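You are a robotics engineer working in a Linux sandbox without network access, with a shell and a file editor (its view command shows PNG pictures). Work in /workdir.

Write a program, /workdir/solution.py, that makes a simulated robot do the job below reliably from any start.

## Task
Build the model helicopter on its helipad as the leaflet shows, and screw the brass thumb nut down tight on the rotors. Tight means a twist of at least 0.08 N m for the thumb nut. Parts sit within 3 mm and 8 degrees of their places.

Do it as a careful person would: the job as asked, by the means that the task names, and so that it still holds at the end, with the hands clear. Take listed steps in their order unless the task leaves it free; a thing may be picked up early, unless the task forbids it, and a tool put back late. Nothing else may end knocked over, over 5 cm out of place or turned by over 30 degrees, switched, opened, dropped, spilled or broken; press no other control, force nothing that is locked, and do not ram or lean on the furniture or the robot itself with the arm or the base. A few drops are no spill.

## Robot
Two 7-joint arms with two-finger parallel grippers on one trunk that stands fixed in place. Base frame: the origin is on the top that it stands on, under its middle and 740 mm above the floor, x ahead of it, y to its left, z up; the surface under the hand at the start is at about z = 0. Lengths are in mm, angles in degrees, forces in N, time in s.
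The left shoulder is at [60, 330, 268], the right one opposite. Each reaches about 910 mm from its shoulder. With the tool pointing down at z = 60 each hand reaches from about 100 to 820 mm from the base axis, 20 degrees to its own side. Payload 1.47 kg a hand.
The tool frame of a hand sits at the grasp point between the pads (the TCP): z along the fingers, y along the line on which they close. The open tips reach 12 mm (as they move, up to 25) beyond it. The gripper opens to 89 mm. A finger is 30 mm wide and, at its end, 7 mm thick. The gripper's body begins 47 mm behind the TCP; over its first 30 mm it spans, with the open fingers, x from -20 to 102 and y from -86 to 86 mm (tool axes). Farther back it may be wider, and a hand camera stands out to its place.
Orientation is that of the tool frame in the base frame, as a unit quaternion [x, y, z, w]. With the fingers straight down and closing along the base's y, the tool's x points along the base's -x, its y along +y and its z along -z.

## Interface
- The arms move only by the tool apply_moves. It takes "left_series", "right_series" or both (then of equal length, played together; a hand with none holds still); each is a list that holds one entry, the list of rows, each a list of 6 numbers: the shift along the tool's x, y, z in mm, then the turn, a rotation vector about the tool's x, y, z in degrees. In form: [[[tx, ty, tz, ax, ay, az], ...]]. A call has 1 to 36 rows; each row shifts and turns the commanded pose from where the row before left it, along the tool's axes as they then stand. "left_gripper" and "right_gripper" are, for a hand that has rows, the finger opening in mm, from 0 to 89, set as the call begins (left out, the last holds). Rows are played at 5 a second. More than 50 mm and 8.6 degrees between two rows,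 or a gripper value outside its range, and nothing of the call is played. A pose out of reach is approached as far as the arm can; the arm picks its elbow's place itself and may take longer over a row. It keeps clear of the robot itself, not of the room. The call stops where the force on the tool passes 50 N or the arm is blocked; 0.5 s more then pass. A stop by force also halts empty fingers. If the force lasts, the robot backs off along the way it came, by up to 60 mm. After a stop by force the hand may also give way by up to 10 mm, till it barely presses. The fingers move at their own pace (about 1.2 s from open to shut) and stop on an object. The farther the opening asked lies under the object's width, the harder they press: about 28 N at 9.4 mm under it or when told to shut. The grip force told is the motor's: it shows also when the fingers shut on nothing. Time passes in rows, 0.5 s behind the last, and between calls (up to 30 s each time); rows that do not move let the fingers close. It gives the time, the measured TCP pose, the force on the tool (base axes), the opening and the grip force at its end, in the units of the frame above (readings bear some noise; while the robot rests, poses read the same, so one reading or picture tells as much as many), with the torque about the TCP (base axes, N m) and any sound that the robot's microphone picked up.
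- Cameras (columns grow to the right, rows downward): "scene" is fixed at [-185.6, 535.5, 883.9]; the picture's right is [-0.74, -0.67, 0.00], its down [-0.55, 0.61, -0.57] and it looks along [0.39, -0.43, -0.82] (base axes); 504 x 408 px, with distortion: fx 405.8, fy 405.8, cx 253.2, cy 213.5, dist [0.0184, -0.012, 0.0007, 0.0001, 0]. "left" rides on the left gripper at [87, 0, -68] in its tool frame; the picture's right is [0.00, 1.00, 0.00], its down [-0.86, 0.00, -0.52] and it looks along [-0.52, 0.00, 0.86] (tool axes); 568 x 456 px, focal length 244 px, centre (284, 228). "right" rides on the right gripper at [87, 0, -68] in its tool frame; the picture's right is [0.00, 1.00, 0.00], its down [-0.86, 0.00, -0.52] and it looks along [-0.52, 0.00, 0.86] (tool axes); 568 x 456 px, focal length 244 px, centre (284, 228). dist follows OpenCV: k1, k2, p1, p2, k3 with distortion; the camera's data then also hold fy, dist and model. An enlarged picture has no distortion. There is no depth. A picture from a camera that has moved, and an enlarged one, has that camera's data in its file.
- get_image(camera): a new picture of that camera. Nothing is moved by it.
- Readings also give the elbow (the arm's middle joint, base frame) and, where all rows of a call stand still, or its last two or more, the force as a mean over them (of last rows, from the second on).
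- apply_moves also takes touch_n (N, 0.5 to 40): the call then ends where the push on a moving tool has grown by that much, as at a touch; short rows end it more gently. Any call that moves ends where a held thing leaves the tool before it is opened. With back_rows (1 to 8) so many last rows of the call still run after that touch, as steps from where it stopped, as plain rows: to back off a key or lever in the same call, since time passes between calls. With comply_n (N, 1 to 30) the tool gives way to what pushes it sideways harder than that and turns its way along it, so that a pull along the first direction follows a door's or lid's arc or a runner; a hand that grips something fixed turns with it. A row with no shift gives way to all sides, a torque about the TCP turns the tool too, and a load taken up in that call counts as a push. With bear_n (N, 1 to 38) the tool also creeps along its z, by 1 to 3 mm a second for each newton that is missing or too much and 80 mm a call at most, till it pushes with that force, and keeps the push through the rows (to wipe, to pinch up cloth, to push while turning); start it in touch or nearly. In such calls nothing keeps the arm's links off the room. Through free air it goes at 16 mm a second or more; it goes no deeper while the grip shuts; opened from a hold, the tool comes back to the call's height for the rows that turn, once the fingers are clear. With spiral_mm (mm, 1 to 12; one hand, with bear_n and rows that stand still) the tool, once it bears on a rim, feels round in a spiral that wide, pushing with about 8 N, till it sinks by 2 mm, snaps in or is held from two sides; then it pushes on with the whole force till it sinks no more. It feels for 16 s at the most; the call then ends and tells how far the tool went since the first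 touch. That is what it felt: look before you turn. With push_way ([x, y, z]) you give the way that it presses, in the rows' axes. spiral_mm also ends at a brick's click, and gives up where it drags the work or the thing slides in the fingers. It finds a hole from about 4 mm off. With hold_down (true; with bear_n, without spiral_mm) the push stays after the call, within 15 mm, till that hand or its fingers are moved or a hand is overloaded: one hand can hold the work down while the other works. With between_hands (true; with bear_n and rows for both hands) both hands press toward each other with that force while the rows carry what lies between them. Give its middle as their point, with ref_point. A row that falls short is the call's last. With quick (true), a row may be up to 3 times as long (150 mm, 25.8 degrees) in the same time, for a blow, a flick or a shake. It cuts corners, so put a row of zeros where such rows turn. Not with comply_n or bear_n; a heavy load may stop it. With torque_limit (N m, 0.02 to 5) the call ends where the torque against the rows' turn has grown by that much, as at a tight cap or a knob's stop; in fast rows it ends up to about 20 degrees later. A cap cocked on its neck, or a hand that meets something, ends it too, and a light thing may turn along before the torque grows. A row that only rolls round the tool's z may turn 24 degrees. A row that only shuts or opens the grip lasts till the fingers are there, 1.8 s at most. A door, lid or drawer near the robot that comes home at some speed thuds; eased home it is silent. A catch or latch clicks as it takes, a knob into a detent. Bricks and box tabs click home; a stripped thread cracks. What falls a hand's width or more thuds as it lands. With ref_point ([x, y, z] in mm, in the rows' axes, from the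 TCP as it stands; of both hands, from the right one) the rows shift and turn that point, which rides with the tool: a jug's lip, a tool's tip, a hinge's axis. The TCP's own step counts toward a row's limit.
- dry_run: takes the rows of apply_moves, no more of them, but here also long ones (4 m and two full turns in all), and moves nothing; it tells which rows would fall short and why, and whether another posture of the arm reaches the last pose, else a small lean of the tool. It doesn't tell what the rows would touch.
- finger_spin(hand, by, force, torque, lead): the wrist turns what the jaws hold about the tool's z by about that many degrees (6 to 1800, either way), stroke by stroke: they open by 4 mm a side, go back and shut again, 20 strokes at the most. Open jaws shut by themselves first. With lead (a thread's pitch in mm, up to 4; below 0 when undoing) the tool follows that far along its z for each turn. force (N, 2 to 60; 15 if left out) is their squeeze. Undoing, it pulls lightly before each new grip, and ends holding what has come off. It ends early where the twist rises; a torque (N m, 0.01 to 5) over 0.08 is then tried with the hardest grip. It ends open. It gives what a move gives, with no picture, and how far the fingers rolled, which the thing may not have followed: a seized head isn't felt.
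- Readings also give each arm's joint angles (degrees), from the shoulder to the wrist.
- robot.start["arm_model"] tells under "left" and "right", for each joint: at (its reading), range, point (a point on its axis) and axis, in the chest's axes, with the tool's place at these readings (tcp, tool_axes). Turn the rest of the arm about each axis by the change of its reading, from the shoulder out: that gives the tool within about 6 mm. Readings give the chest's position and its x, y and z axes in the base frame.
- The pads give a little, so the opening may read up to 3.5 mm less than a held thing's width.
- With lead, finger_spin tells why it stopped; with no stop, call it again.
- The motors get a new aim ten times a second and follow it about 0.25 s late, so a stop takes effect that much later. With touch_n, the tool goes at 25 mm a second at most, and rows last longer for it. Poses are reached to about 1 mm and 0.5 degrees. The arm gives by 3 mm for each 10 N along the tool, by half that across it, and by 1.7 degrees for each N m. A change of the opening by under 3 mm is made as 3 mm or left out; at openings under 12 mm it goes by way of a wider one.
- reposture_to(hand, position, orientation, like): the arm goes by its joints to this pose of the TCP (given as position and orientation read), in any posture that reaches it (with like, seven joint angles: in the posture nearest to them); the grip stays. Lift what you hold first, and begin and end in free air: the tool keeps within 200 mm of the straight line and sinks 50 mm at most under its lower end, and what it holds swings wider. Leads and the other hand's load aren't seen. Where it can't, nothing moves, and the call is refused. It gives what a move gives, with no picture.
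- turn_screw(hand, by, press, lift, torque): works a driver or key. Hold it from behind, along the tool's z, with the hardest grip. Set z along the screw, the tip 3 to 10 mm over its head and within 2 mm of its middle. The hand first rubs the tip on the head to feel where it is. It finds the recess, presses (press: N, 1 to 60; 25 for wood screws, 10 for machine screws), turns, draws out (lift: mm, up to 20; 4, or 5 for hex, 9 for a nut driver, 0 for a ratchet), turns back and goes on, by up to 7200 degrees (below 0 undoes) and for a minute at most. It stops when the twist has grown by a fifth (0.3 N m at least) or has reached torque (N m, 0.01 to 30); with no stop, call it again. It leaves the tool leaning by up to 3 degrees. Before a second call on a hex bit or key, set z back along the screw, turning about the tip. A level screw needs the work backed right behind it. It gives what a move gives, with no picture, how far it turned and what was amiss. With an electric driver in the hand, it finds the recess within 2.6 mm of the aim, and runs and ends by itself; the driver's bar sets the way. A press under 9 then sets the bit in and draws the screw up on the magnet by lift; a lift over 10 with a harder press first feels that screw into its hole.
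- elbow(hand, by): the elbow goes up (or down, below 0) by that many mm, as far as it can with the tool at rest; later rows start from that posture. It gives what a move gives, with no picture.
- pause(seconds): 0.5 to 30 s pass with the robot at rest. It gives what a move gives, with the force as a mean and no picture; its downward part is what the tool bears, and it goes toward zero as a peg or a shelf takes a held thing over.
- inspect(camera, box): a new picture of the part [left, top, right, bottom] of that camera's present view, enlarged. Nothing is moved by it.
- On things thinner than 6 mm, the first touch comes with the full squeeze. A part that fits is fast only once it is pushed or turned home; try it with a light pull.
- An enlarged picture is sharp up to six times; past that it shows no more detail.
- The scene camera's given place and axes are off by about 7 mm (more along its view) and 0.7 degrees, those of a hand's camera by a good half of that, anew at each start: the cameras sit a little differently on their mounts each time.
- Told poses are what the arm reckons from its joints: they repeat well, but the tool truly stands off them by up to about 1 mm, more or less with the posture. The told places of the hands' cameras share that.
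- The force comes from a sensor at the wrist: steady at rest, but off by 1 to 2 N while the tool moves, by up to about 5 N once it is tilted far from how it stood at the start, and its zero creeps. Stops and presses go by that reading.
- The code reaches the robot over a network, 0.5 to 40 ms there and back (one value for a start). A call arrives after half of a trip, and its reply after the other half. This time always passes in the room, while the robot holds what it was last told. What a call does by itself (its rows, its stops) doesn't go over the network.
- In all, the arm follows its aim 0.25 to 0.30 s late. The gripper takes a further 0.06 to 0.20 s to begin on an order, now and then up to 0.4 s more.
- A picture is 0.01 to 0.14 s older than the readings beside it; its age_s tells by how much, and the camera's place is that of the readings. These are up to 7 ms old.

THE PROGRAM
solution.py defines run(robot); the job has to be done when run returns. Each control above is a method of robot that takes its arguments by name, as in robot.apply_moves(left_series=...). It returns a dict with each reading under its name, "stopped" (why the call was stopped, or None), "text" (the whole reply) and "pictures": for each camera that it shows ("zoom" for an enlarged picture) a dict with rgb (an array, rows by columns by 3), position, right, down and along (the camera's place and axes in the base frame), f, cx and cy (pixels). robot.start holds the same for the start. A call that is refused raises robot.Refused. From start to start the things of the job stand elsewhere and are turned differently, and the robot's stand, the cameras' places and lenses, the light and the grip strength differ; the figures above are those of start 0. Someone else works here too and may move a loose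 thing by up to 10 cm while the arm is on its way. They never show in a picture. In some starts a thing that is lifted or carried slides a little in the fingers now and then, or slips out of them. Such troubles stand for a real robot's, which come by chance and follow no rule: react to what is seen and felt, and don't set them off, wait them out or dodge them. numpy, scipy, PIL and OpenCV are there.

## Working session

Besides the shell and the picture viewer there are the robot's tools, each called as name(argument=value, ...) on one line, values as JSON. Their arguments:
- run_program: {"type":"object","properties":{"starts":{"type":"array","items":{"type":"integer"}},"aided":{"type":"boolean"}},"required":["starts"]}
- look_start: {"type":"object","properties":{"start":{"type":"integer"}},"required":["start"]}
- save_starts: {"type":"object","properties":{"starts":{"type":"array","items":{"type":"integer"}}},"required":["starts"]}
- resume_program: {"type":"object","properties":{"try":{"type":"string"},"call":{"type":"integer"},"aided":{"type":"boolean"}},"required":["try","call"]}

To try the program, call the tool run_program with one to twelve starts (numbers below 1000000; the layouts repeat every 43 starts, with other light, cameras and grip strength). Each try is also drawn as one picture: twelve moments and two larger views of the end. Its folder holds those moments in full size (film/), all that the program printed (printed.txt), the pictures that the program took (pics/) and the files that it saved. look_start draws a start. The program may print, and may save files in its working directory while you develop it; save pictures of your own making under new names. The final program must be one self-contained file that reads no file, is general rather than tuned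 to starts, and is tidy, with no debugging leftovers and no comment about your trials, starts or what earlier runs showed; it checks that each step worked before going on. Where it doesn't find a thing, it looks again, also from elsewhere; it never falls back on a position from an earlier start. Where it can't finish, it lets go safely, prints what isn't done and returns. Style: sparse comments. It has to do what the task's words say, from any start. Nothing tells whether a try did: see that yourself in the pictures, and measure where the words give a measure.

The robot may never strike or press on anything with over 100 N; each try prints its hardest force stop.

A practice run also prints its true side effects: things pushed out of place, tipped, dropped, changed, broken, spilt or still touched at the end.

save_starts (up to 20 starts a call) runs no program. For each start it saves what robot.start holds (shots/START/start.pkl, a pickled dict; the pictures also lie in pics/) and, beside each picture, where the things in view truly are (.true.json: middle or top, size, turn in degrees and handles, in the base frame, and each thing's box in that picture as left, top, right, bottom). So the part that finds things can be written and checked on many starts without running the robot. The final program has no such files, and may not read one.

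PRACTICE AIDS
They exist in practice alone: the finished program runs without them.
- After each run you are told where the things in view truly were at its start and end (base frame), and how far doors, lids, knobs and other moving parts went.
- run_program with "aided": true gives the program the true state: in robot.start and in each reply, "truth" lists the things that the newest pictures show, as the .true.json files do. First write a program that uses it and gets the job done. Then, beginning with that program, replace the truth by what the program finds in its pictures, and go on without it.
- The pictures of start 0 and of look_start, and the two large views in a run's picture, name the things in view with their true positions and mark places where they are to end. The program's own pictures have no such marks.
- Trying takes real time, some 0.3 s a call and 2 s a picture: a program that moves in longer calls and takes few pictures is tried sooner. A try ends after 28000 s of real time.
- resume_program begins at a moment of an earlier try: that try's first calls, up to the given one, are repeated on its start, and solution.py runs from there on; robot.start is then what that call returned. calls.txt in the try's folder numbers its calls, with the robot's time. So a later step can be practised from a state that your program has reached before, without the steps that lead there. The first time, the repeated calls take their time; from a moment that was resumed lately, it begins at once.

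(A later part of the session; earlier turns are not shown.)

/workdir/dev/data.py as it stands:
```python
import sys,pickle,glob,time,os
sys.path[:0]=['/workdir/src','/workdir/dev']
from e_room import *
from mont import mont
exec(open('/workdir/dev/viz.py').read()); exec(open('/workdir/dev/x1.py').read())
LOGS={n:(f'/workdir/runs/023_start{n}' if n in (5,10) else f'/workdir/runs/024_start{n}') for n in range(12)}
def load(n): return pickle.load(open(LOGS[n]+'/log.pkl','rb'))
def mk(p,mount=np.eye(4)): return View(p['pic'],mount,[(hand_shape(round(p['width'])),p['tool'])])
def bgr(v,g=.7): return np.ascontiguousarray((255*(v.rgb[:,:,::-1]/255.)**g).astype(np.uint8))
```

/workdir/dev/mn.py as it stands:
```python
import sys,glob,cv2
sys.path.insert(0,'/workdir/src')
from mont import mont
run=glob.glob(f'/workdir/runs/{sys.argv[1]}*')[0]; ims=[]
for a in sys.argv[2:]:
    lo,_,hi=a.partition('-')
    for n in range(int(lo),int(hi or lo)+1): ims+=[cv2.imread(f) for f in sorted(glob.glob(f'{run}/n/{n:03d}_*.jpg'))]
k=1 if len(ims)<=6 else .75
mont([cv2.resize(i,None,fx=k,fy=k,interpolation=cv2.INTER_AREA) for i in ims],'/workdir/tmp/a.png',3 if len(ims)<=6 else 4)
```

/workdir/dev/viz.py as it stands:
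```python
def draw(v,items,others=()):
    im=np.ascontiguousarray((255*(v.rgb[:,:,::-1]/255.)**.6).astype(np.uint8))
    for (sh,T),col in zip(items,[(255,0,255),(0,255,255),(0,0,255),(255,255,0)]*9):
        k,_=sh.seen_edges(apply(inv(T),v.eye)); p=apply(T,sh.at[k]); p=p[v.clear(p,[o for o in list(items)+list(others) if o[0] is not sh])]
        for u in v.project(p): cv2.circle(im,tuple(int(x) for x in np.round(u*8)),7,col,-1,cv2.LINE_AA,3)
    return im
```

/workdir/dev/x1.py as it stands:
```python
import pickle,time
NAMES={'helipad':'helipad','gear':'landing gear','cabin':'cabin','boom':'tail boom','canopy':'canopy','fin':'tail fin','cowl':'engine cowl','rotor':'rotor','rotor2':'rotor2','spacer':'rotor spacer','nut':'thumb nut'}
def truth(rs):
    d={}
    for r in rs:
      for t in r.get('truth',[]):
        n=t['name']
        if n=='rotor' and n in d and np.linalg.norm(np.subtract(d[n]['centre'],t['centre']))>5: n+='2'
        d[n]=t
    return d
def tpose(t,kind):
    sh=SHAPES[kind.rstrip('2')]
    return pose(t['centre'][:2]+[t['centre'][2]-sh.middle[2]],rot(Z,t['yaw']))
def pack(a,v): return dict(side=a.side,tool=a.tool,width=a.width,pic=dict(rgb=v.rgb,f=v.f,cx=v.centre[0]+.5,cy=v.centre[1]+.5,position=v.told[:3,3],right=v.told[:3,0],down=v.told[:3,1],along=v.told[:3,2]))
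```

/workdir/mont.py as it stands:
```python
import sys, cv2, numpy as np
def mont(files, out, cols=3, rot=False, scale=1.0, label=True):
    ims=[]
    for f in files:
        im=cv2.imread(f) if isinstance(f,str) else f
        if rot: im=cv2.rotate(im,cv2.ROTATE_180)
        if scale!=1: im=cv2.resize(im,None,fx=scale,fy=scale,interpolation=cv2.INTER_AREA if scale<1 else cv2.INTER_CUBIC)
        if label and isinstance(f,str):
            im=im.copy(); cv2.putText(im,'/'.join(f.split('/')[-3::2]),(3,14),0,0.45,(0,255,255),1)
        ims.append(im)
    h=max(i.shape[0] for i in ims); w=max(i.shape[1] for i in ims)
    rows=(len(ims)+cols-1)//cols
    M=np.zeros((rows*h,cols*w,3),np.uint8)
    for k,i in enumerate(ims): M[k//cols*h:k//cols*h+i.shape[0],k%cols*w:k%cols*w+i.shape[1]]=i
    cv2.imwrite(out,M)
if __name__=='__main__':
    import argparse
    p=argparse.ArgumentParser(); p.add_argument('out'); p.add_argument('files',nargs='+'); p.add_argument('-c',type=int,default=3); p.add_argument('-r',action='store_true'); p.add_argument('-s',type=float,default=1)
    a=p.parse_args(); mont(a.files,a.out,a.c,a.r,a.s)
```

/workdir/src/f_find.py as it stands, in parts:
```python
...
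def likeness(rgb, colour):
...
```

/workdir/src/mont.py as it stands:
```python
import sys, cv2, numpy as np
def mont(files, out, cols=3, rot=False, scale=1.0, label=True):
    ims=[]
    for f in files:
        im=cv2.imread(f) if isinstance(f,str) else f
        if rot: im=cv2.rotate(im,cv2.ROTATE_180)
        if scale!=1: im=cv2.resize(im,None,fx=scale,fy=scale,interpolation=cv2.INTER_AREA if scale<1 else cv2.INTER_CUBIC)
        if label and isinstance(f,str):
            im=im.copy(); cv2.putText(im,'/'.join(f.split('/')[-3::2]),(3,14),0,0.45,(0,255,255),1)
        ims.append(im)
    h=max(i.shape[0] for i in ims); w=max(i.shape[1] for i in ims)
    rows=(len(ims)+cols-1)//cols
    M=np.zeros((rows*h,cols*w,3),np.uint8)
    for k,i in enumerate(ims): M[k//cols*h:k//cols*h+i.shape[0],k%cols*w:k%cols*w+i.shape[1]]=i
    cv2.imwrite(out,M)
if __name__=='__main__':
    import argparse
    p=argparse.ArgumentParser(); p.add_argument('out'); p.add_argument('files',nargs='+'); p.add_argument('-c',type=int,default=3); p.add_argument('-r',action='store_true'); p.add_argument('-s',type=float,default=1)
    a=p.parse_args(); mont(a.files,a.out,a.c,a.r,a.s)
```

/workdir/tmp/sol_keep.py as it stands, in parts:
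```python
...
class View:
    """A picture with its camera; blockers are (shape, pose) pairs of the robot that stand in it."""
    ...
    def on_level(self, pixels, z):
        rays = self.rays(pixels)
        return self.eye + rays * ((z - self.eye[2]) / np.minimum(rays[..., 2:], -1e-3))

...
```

View /workdir/tmp/a.png

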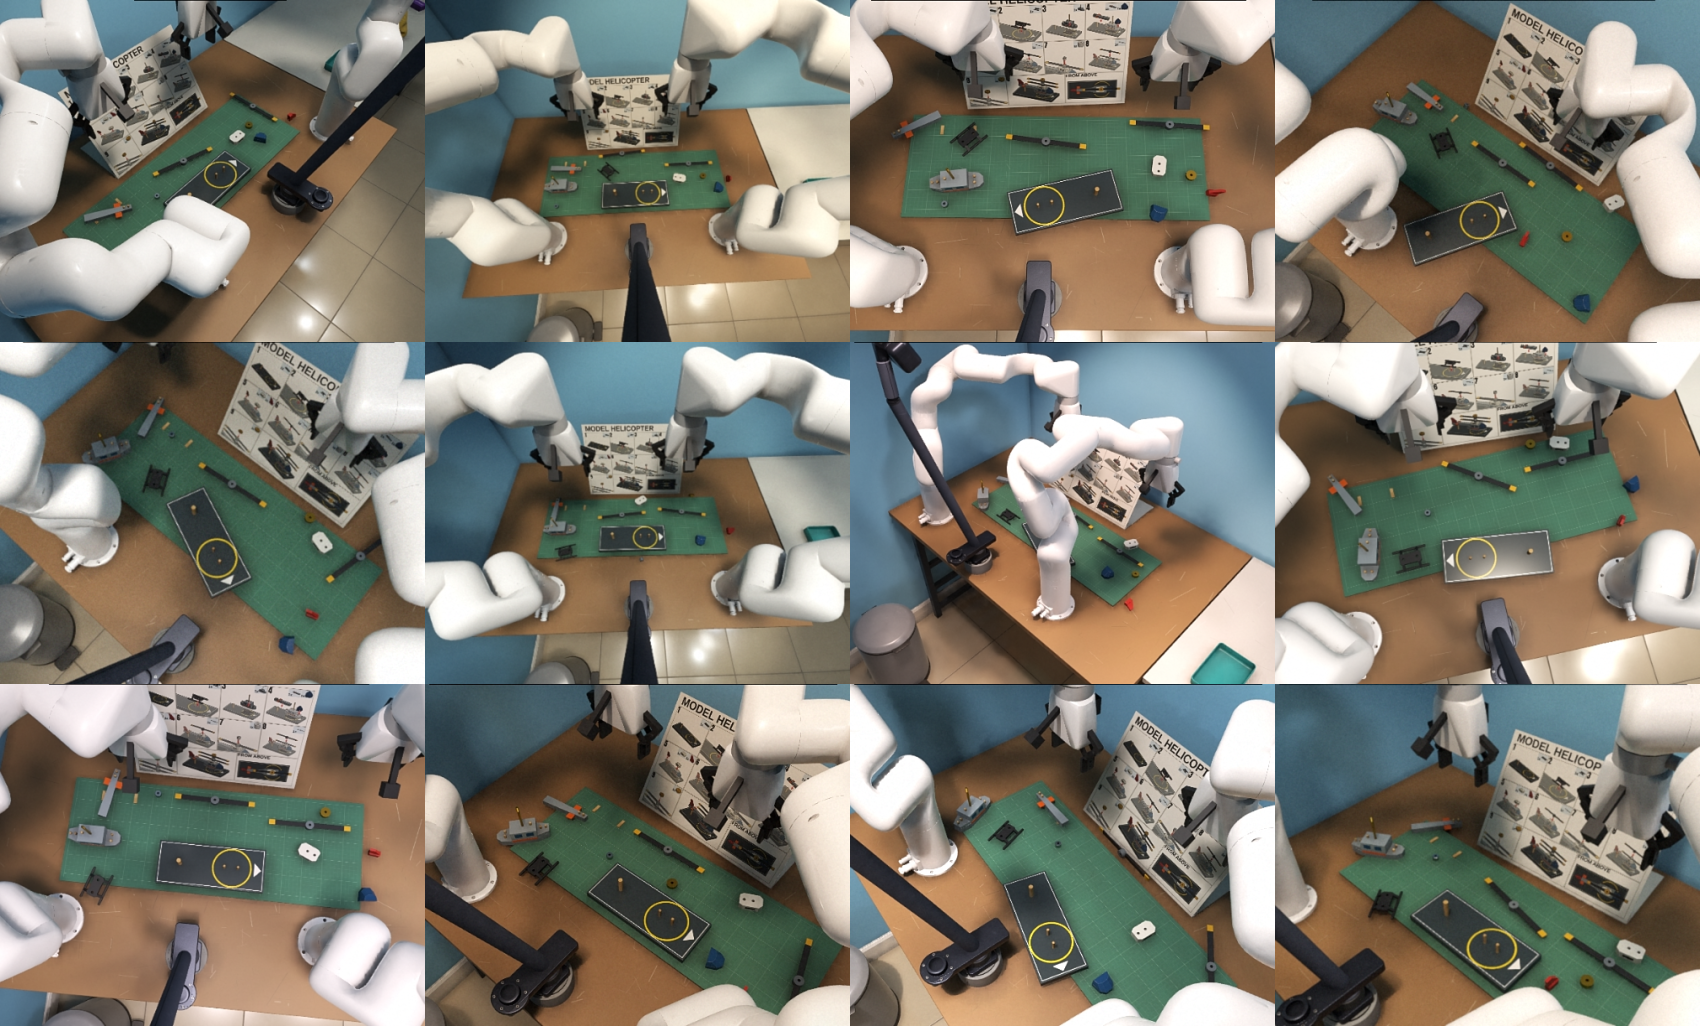

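```bash
cd /workdir; cat > tmp/wall.py <<'E'
import sys; sys.path.insert(0,'/workdir/dev')
from data import *
from f_find import *
import fake
np.set_printoptions(precision=0,suppress=True,linewidth=200)
for n in range(12):
    L=load(n); b=L['truth']['helicopter project board']; t=L['truth']['helicopter leaflet']; out=[]
    st=pickle.load(open(f'shots/{n}/start.pkl','rb'))
    vs=[mk(p) for p in L['pano']]+[View(st['pictures'][c]) for c in ('scene','left','right')]
    for v in vs:
        k=4 if v.size[0]>1000 else 1
        mask=cv2.morphologyEx(np.uint8(likeness(v.image[::k,::k],'blue')>.1),cv2.MORPH_OPEN,np.ones((5,5)))
        p=v.on_level(np.argwhere(mask)[:,::-1]*k,0); p=p[(p[:,0]>600)&(np.abs(p[:,1])<450)]
        out.append(np.percentile(p[:,0],.5)-b['centre'][0] if len(p)>300 else np.nan)
    print(n,np.array(out),'board',b['centre'][:2],b['yaw'],'leaflet',t['centre'][0]-b['centre'][0])
E
python tmp/wall.py
```

```text
0 [ nan  nan 344. 411. 412.] board [271.0, 123.0] -91.0 leaflet 265.0
1 [ nan  nan 409. 396. 402.] board [285.0, 5.0] -90.0 leaflet 270.0
2 [ nan  nan 402. 320. 399.] board [331.0, -35.0] -90.0 leaflet 267.0
3 [ nan  nan 403. 266. 392.] board [335.0, 155.0] -90.0 leaflet 269.0
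4 [ nan  nan 398. 275. 400.] board [333.0, 124.0] -89.0 leaflet 265.0
5 [ nan  nan 398. 395. 409.] board [335.0, 18.0] -90.0 leaflet 265.0
6 [ nan  nan 386. 399. 394.] board [329.0, -92.0] -90.0 leaflet 277.0
7 [ nan  nan 404. 417. 403.] board [326.0, -27.0] -86.0 leaflet 282.0
8 [ nan  nan 381. 396. 400.] board [291.0, -38.0] -91.0 leaflet 264.0
9 [ nan  nan 510. 406. 403.] board [326.0, -49.0] -89.0 leaflet 273.0
10 [ nan  nan 399. 398. 391.] board [288.0, 12.0] -92.0 leaflet 271.0
11 [ nan  nan 397. 398. 409.] board [335.0, -45.0] -90.0 leaflet 269.0
```

```bash
cd /workdir; for n in 6 9 10; do echo == $n; grep -B5 -A2 "held up.*force" runs/027_start$n/log.txt | cut -c1-150; done; grep -A40 "fingers don't get" runs/027_start10/log.txt | cut -c1-130; sed -n 95,193p src/a_geom.py
```

```text
== 6
#27 pad  s0.70 c0.00 n733 [0.74, 0.65] d[0.  0.2 0.3] r[-0.2  0.1 -0. ]
 try 0 [ 0.2  0.2 -0.1]
  lower 6.8 [-0.2  0.   0.3] [ 0.4 -0.4] stopped in row 4
#28 held boom s0.67 c0.36 n156 d[0.4 0.1 0. ] r[ 0.  -0.1  0.2]
#29 pad  s0.67 c0.00 n1072 [0.73, 0.64, 0.62] d[ 0.  -0.1 -0. ] r[ 0.1 -0.  -0. ]
!! the left hand was held up: stopped in row 1 (left hand): the force on the tool changed by as much as was asked; the commanded pose now lies on the 
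#30 examine boom s0.89 c0.84 n779 [0.88, 0.9] at [280.  137.3  20. ] tilt 0
== boom seat l c12/2 w22+16 lean 0>0 s0 d6.0 at [280.  137.3   8. ] 209.5
--
#45 follow canopy s0.78 c0.70 n220 d[-0.2  0.2 -0. ] r[-0.  -0.  -0.2]
grip canopy [0.5 0.5 0.3] 40.7 41.5
#46 gripped canopy s0.92 c0.80 n179 d[0.6 1.  0.2] r[-0.1  0.8 -1.5]
#47 held canopy s0.83 c0.80 n179 d[-0.1 -1.4 -0.1] r[ 0.  -0.   0.2]
#48 pad  s0.64 c0.00 n453 d[ 0.1 -2.2 -0.4] r[0.3 0.1 0.1]
!! the left hand was held up: stopped in row 5 (left hand): the force on the tool changed by as much as was asked; the commanded pose now lies on the 
#49 examine canopy s0.83 c0.78 n530 [0.78, 0.87] at [355.1  57.8  20.5] tilt 0
== canopy seat l c12/1 w42+16 lean 0>0 s0 d4.5 at [355.1  57.8   8. ] 310.8
== 9
#21 gripped boom s0.78 c0.77 n182 d[-2.6  0.1  0.2] r[-0.2 -0.8 -0.3]
#22 held boom s0.73 c0.59 n182 d[-1.4  0.3 -0. ] r[-0.   0.3 -0.1]
#23 pad  s0.73 c0.00 n407 d[-0.6  1.  -0.4] r[-0.2  0.2  0.1]
#24 held boom s0.70 c0.47 n182 d[-0.7 -0.2  0. ] r[ 0.  -0.2  0.2]
#25 pad  s0.71 c0.00 n759 [0.73, 0.68] d[-0.  -0.   0.1] r[-0.  0. -0.]
!! the left hand was held up: stopped in row 1 (left hand): the force on the tool changed by as much as was asked; the commanded pose now lies on the 
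#26 examine boom s0.90 c0.81 n748 [0.9, 0.9] at [290.3 277.5  20. ] tilt 0
== boom seat r c18/2 w22+16 lean 0>0 s0 d6.0 at [290.3 277.5   8. ] 192.0
== 10
#30 follow canopy s0.62 c0.79 n260 d[-0.1  0.3  0. ] r[-0.  -0.  -0.1]
grip canopy [-0.6 -0.3  0.1] 41.7 41.5
#31 gripped canopy s0.66 c0.67 n257 d[-0.2  0.8 -0.3] r[0.5 1.2 0.9]
#32 SLID 0.47 canopy s0.72 c0.68 n259 d[ 4.7  0.  -1. ] r[-0.6 -1.8 -1.4]
#33 pad  s0.67 c0.00 n519 d[ 0.7  2.2 -0.4] r[-0.  -0.1 -0.2]
!! the left hand was held up: stopped in row 5 (left hand): the force on the tool changed by as much as was asked; the commanded pose now lies on the 
#34 examine canopy s0.74 c0.71 n508 [0.72, 0.75] at [355.   14.6  20.5] tilt 0
== canopy seat l c9/1 w42+16 lean 0>1 s0 d4.5 at [355.   14.6   8. ] 226.6
!! the fingers don't get round the second rotor
#92 examine second rotor s0.86 c0.64 n768 [0.96, 0.78] at [450.2  41.1  11. ] tilt 90
== second rotor ASIDE r c163/62 w3+6 lean 7>58 s-0 d-0.0 at [443.3  41.6  11. ] 453.2
#93 follow second rotor s0.89 c0.87 n269 d[-0.3 -0.1 -0. ] r[-0. -0.  0.]
#94 follow second rotor s0.88 c0.77 n248 d[ 0.1 -0.  -0. ] r[-0.  -0.   0.1]
grip second rotor [ 0.1 -0.5 -0.6] 2.7 3
#95 gripped second rotor s0.74 c0.81 n174 d[ 0.   0.4 -0. ] r[0.4 0.  0.2]
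#96 examine second rotor s0.70 c0.60 n693 [0.65, 0.76] at [ 332.7 -169.5   18.4] tilt 80
== second rotor ASIDE l c84/28 w14+16 lean 11>54 s0 d4.5 at [ 335.  -176.    17.2] 494.2
#97 follow second rotor s0.67 c0.57 n266 d[-0.3 -0.4 -0. ] r[-0.   0.  -0.2]
#98 follow second rotor s0.64 c0.53 n249 d[-0.7 -0.2 -0. ] r[-0.   0.  -0.1]
grip second rotor [-0.5 -0.4 -0.1] 14.1 14
#99 gripped second rotor s0.64 c0.41 n196 d[-0.5 -0.5 -0. ] r[-0.2  0.1 -0.5]
#100 examine second rotor s0.69 c0.73 n786 [0.69, 0.68] at [349.1  46.2  15. ] tilt 0
== second rotor seat l c4/2 w22+16 lean 0>0 s0 d6.0 at [349.1  46.2   8. ] 532.5
#101 follow second rotor s0.76 c0.76 n326 d[-0.3  0.6 -0. ] r[ 0.  -0.   0.2]
#102 follow second rotor s0.77 c0.77 n298 d[ 0.1  0.3 -0. ] r[ 0. -0.  0.]
grip second rotor [0.5 0.2 0.1] 21.9 22
#103 gripped second rotor s0.81 c0.78 n188 d[-0.1  0.2 -0.2] r[ 0.1 -0.3 -0. ]
#104 SLID 0.60 second rotor s0.77 c0.64 n198 d[ 7.2  1.2 -5.9] r[ 0.4 -0.2  2.3]
#105 pad  s0.58 c0.00 n629 d[-0.6  0.3 -0.1] r[ 0.  -0.7  0. ]
#106 held second rotor s0.75 c0.56 n192 d[0.5 0.  0. ] r[ 0.  0. -0.]
#107 pad  s0.61 c0.00 n1278 [0.59, 0.62] d[ 0.1  0.1 -0.1] r[ 0.1  0.1 -0.2]
 try 0 [ 0.  -0.4  0.5]
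  lower 19.2 [ 0.1 -0.2  0.4] [-0.2 -0.4] stopped in row 6
  lower 18.8 [ 0.3 -0.2  0.8] [ 0.2 -0.9] stopped in row 3
  lower 18.9 [0.2 0.1 1. ] [0.3 1. ] stopped in row 3
  lower 18.7 [0.3 0.2 1. ] [-0.2 -0.9] stopped in row 3
  lower 18.7 [ 0.4 -0.4  0.7] [-1.1  0.4] stopped in row 3
  lower 18.9 [0.3 0.2 0.8] [0.6 0. ] stopped in row 3
  lower 18.7 [0.6 0.4 1.1] [ 0.5 -0.2] stopped in row 3
  lower 18.6 [ 0.2 -0.2  0.7] [-0.3  0.2] stopped in row 3
#108 SLID 0.64 second rotor s0.78 c0.52 n191 d[-1.7 -0.2  0.3] r[ 0.9 -6.4  0.6]
#109 pad  s0.62 c0.00 n1937 [0.59, 0.62, 0.63] d[ 0.  -0.  -0.1] r[ 0.  0. -0.]
 try 1 [ 0.4 -0.5 -0.6]
  lower 20.1 [ 0.2 -0.1  1. ] [-0.4 -0.4] stopped in row 6
  lower 20.0 [ 0.1 -0.5  1. ] [-0.2 -0.2] stopped in row 3
  lower 19.6 [0.2 0.  0.7] [0.  0.6] stopped in row 3
  lower 19.8 [0.4 0.  0.8] [-0.7 -0.5] stopped in row 3
  lower 19.6 [ 0.6 -0.3  1. ] [-0.4  0.4] stopped in row 3
  lower 19.9 [ 0.3 -0.4  0.9] [ 0.5 -0.6] stopped in row 3
def chamfered(x0, x1, y, cx, cy):
    return mirrored([(x0, cy - y), (x0 + cx, -y), (x1 - cx, -y), (x1, cy - y)])


def marking(ring, normal, bright):
    """Edges of a painted shape or hole; bright is +1 if its inside is the lighter side, -1 if the darker."""
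    ring, normal = np.array(ring, float), np.array(normal, float)
    if np.cross(ring - ring.mean(0), np.roll(ring, -1, 0) - ring.mean(0)).sum(0) @ normal < 0:
        ring = ring[::-1]
    return [(p, q, normal, normal, bright) for p, q in zip(ring, np.roll(ring, -1, 0))]


class Shape:
    """Convex solids with points sampled along their edges."""

    def __init__(self, solids, markings=(), step=1.5):
        self.solids, self.markings = solids, markings
        self.points = np.vstack([s.points for s in solids])
        self.normals = np.vstack([s.normals for s in solids])
        self.offsets = np.concatenate([s.offsets for s in solids])
        self.first = np.cumsum([0] + [len(s.offsets) for s in solids[:-1]])
        self.low, self.high = self.points.min(0), self.points.max(0)
        self.middle, self.radius = (self.low + self.high) / 2, np.linalg.norm(self.high - self.low) / 2
        edges = [e for s in solids for e in s.edges] + list(markings)
        p, q, n1, n2, bright = (np.array(c) for c in zip(*edges))
        count = np.maximum(1, np.round(np.linalg.norm(q - p, axis=1) / step)).astype(int)
        k = np.repeat(np.arange(len(p)), count)
        t = np.concatenate([(np.arange(c) + 0.5) / c for c in count])
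        at = p[k] + (q - p)[k] * t[:, None]
        painted = k >= len(edges) - len(markings)
        beside = unit(np.cross(unit(n1 + n2)[k], (q - p)[k]))
        buried = (self.distance(at + 0.12 * unit(n1 + n2)[k] + 0.2 * beside) < 0) & \
                 (self.distance(at + 0.12 * unit(n1 + n2)[k] - 0.2 * beside) < 0)
        flush = np.zeros(len(k), bool)
        for n in (n1[k], n2[k]):
            onward = unit(np.cross(n, (q - p)[k]))
            flat = [(self.distance(at + s * onward - 0.1 * n) < 0) & (self.distance(at + s * onward + 0.1 * n) > 0)
                    for s in (0.5, -0.5)]
            flush |= flat[0] & flat[1]
        keep = painted | ~(buried | flush)
        k, self.at = k[keep], at[keep]
        self.tangent, self.n1, self.n2, self.bright = unit(q - p)[k], n1[k], n2[k], bright[k]
        self.d1, self.d2 = np.sum(self.at * self.n1, 1), np.sum(self.at * self.n2, 1)
        self.sharp = painted[keep] | (np.sum(self.n1 * self.n2, 1) < 0.9)
        self.probes = np.vstack([self.points, self.at[np.unique(np.round(self.at / 3), axis=0, return_index=True)[1]]])

    def skin(self):
        """Points spread over the surface, with their normals and colours."""
        triangles = [(f[0], f[i], f[i + 1], n, s.colour) for s in self.solids
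                     for f, n in zip(s.faces, s.normals) for i in range(1, len(f) - 1)]
        a, b, c, normals, colours = (np.array(column) for column in zip(*triangles))
        area = np.cumsum(np.linalg.norm(np.cross(b - a, c - a), axis=1))
        k = np.searchsorted(area, (np.arange(240) + 0.5) / 240 * area[-1])
        w = np.random.default_rng(0).dirichlet((1, 1, 1), len(k))
        pts = a[k] * w[:, :1] + b[k] * w[:, 1:2] + c[k] * w[:, 2:] + 0.5 * normals[k]
        free = self.distance(pts) > 0
        return pts[free], normals[k][free], colours[k][free]

    def distance(self, pts):
        """A lower bound of each point's distance from the shape; negative inside."""
        return np.maximum.reduceat(pts @ self.normals.T - self.offsets, self.first, axis=1).min(1)

    def least_distance(self, pts, enough):
        near = pts[np.maximum(self.low - pts, pts - self.high).max(1) < enough]
        return min(enough, self.distance(near).min()) if len(near) else enough

    def hides(self, pts, eye, grow=-0.15):
        """Whether the shape lies between each point and the eye."""
        gap = self.offsets + grow - pts @ self.normals.T
        rate = (eye - pts) @ self.normals.T
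        t = gap / np.where(np.abs(rate) < 1e-9, 1e-9, rate)
        enter = np.maximum.reduceat(np.where(rate <= -1e-9, t, 0), self.first, axis=1)
        leave = np.minimum.reduceat(np.where(rate > -1e-9, t, 1), self.first, axis=1)
        return (np.maximum(enter, 0) < np.minimum(leave, 1)).any(1)

    def seen_edges(self, eye, most=2000):
        """Indices of the edge points in sight from the eye, and which of them lie on an outline."""
        f1, f2 = self.n1 @ eye > self.d1, self.n2 @ eye > self.d2
        k = np.flatnonzero((f1 != f2) | (f1 & self.sharp))
        k = k[::len(k) // most + 1]
        k = k[~self.hides(self.at[k], eye)]
        return k, (f1 != f2)[k]


def joined(placed):
    """One shape made of (shape, offset) pairs."""
    return Shape([Solid(*np.split(s.points + at, 2), s.colour) for shape, at in placed for s in shape.solids],
                 [(p + at, q + at, *rest) for shape, at in placed for p, q, *rest in shape.markings], 2)


def gap(shape, T, others, enough=30):
    """The least distance from a shape at a pose to other (shape, pose) pairs, as far as it is under enough."""
    for other, P in others:
        if np.linalg.norm(apply(P, other.middle) - apply(T, shape.middle)) < shape.radius + other.radius + enough:
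            between = inv(P) @ T
            enough = other.least_distance(apply(between, shape.probes), enough)
            enough = shape.least_distance(apply(inv(between), other.probes), enough)
    return enough
```

```bash
cd /workdir; awk '/fingers don.t get/{f=1} f' runs/027_start10/log.txt | grep -v lower | sed -n 20,75p | cut -c1-140; grep -B7 "fingers don't get" runs/027_start10/log.txt | cut -c1-140;  python dev/mn.py 027_start10 90-91 103-104 106 108
```

```text
#104 SLID 0.60 second rotor s0.77 c0.64 n198 d[ 7.2  1.2 -5.9] r[ 0.4 -0.2  2.3]
#105 pad  s0.58 c0.00 n629 d[-0.6  0.3 -0.1] r[ 0.  -0.7  0. ]
#106 held second rotor s0.75 c0.56 n192 d[0.5 0.  0. ] r[ 0.  0. -0.]
#107 pad  s0.61 c0.00 n1278 [0.59, 0.62] d[ 0.1  0.1 -0.1] r[ 0.1  0.1 -0.2]
 try 0 [ 0.  -0.4  0.5]
#108 SLID 0.64 second rotor s0.78 c0.52 n191 d[-1.7 -0.2  0.3] r[ 0.9 -6.4  0.6]
#109 pad  s0.62 c0.00 n1937 [0.59, 0.62, 0.63] d[ 0.  -0.  -0.1] r[ 0.  0. -0.]
 try 1 [ 0.4 -0.5 -0.6]
 try 2 [ 0.1  0.1 -0.1]
 try 3 [-0.1 -0.5 -0.3]
 try 4 [-0.5 -0.4  0.3]
 try 5 [-0.4 -0.4  0.3]
 try 6 [-0.3 -0.5  0.3]
 try 7 [ 0.5 -0.3 -0.5]
!! the second rotor doesn't go on
#110 examine second rotor s0.68 c0.81 n785 [0.8, 0.57] at [355.7  20.1  15. ] tilt 0
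== second rotor seat l c5/2 w22+16 lean 0>0 s0 d6.0 at [355.7  20.1   8. ] 707.0
#111 follow second rotor s0.66 c0.81 n325 d[-0.3  1.4 -0. ] r[-0.  -0.   0.4]
#112 follow second rotor s0.72 c0.63 n296 d[ 0.2  0.3 -0. ] r[-0.  -0.  -0.1]
grip second rotor [-0.3  0.6 -0.1] 21.9 22
#113 gripped second rotor s0.65 c0.62 n189 d[-0.   1.2  0. ] r[ 0.1  0.1 -0.5]
#114 SLID 0.37 second rotor s0.82 c0.68 n195 d[ 7.4 -2.1 -3.9] r[ 0.2 -0.6  0.2]
#115 pad  s0.69 c0.00 n519 d[-0.3 -1.1  0.5] r[-0.  -0.   0.3]
#116 held second rotor s0.79 c0.70 n191 d[-0.1  0.6 -0. ] r[-0.  0. -0.]
#117 pad  s0.71 c0.00 n1036 [0.7, 0.71] d[ 0.3 -0.4 -0.1] r[ 0.1  0.1 -0.1]
 try 0 [-0.4 -0.2 -0.4]
#118 held second rotor s0.80 c0.73 n189 d[-0. -0. -0.] r[ 0.  -0.1  0.1]
#119 pad  s0.72 c0.00 n1527 [0.71, 0.73, 0.74] d[-0.1  0.2  0. ] r[-0.  0. -0.]
 try 1 [-0.2 -0.   0.4]
 try 2 [-0.2 -0.1 -0.7]
 try 3 [-0.3 -0.8  0.2]
 try 4 [-0.2  0.3 -0.5]
 try 5 [-0.3 -0.1  0.1]
 try 6 [-0.  -0.5 -0.1]
 try 7 [-0.  -0.6  0.1]
!! the second rotor doesn't go on
#120 examine second rotor s0.77 c0.89 n740 [0.87, 0.69] at [356.2  22.2  15. ] tilt 180
== second rotor ASIDE r c144/54 w22+16 lean 50>71 s11 d2.2 at [356.2  22.2  22. ] 878.9
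#121 follow second rotor s0.88 c0.86 n348 d[ 0.6  0.6 -0. ] r[-0.   0.   0.4]
#122 follow second rotor s0.79 c0.85 n317 d[-0.   0.2 -0. ] r[-0.  0.  0.]
grip second rotor [-0.  -0.5  0.3] 21.9 22
#123 gripped second rotor s0.82 c0.82 n213 d[ 0.2 -0.2 -0.2] r[-1.1 -0.2 -0.3]
!! the right hand was held up: stopped in row 4 (right hand): the held thing left the tool; the commanded pose is now the measured one
#124 examine second rotor s0.81 c0.79 n505 [0.82, 0.8] at [357.8  -3.7  15. ] tilt 0
== second rotor seat l c5/2 w22+16 lean 0>0 s0 d6.0 at [357.8  -3.7   8. ] 920.0
#125 follow second rotor s0.85 c0.80 n326 d[-0.4  0.8 -0. ] r[-0.  -0.  -0.1]
#126 follow second rotor s0.78 c0.65 n298 d[-0.1  0.4 -0. ] r[-0.  -0.  -0.1]
grip second rotor [-0.4 -0.6 -0.2] 21.9 22
#127 gripped second rotor s0.83 c0.57 n190 d[ 1.2  1.2 -0.1] r[-0.2 -0.9  0. ]
#128 SLID 0.27 second rotor s0.64 c0.66 n188 d[-5.4 -1.3  7.3] r[0.4 7.9 2.3]
#129 pad  s0.68 c0.00 n459 d[-0.4  0.4  0. ] r[-0.2 -0.5  0.1]
#130 SLID 0.61 second rotor s0.92 c0.67 n206 d[10.  -0.5 -5. ] r[ 0.  -7.9  1.1]
#131 pad  s0.71 c0.00 n925 [0.69, 0.74] d[-0.1 -0.2  0. ] r[ 0.   0.1 -0.1]
 try 0 [ 0.3 -0.3 -0.3]
#132 held second rotor s0.87 c0.72 n213 d[-0.1  0.4 -0. ] r[-0.  -0.   0.1]
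#133 pad  s0.72 c0.00 n1410 [0.69, 0.74, 0.72] d[ 0.1  0.1 -0.2] r[-0. -0. -0.]
#87 pad  s0.82 c0.00 n484 [0.83, 0.82] d[ 0.2  0.2 -0.2] r[ 0.   0.6 -0.1]
#88 sits 0.61 0.38 spacer s0.77 c0.00 n263 [0.67, 0.85] d[-0.1 -0.1 -0.2] r[ 0.2 -0.1 -1.6]
checkpoint spacer 419.2 cpu 54
#89 examine second rotor s0.81 c0.60 n735 [0.81, 0.8] at [449.7  41.5  11. ] tilt 90
== second rotor ASIDE r c159/62 w3+6 lean 7>58 s-0 d-0.0 at [442.7  42.   11. ] 423.7
#90 follow second rotor s0.91 c0.90 n269 d[ 0.1 -0.5 -0. ] r[-0.   0.   0.2]
#91 follow second rotor s0.89 c0.78 n247 d[ 0.3  0.2 -0. ] r[-0. -0.  0.]
!! the fingers don't get round the second rotor
```

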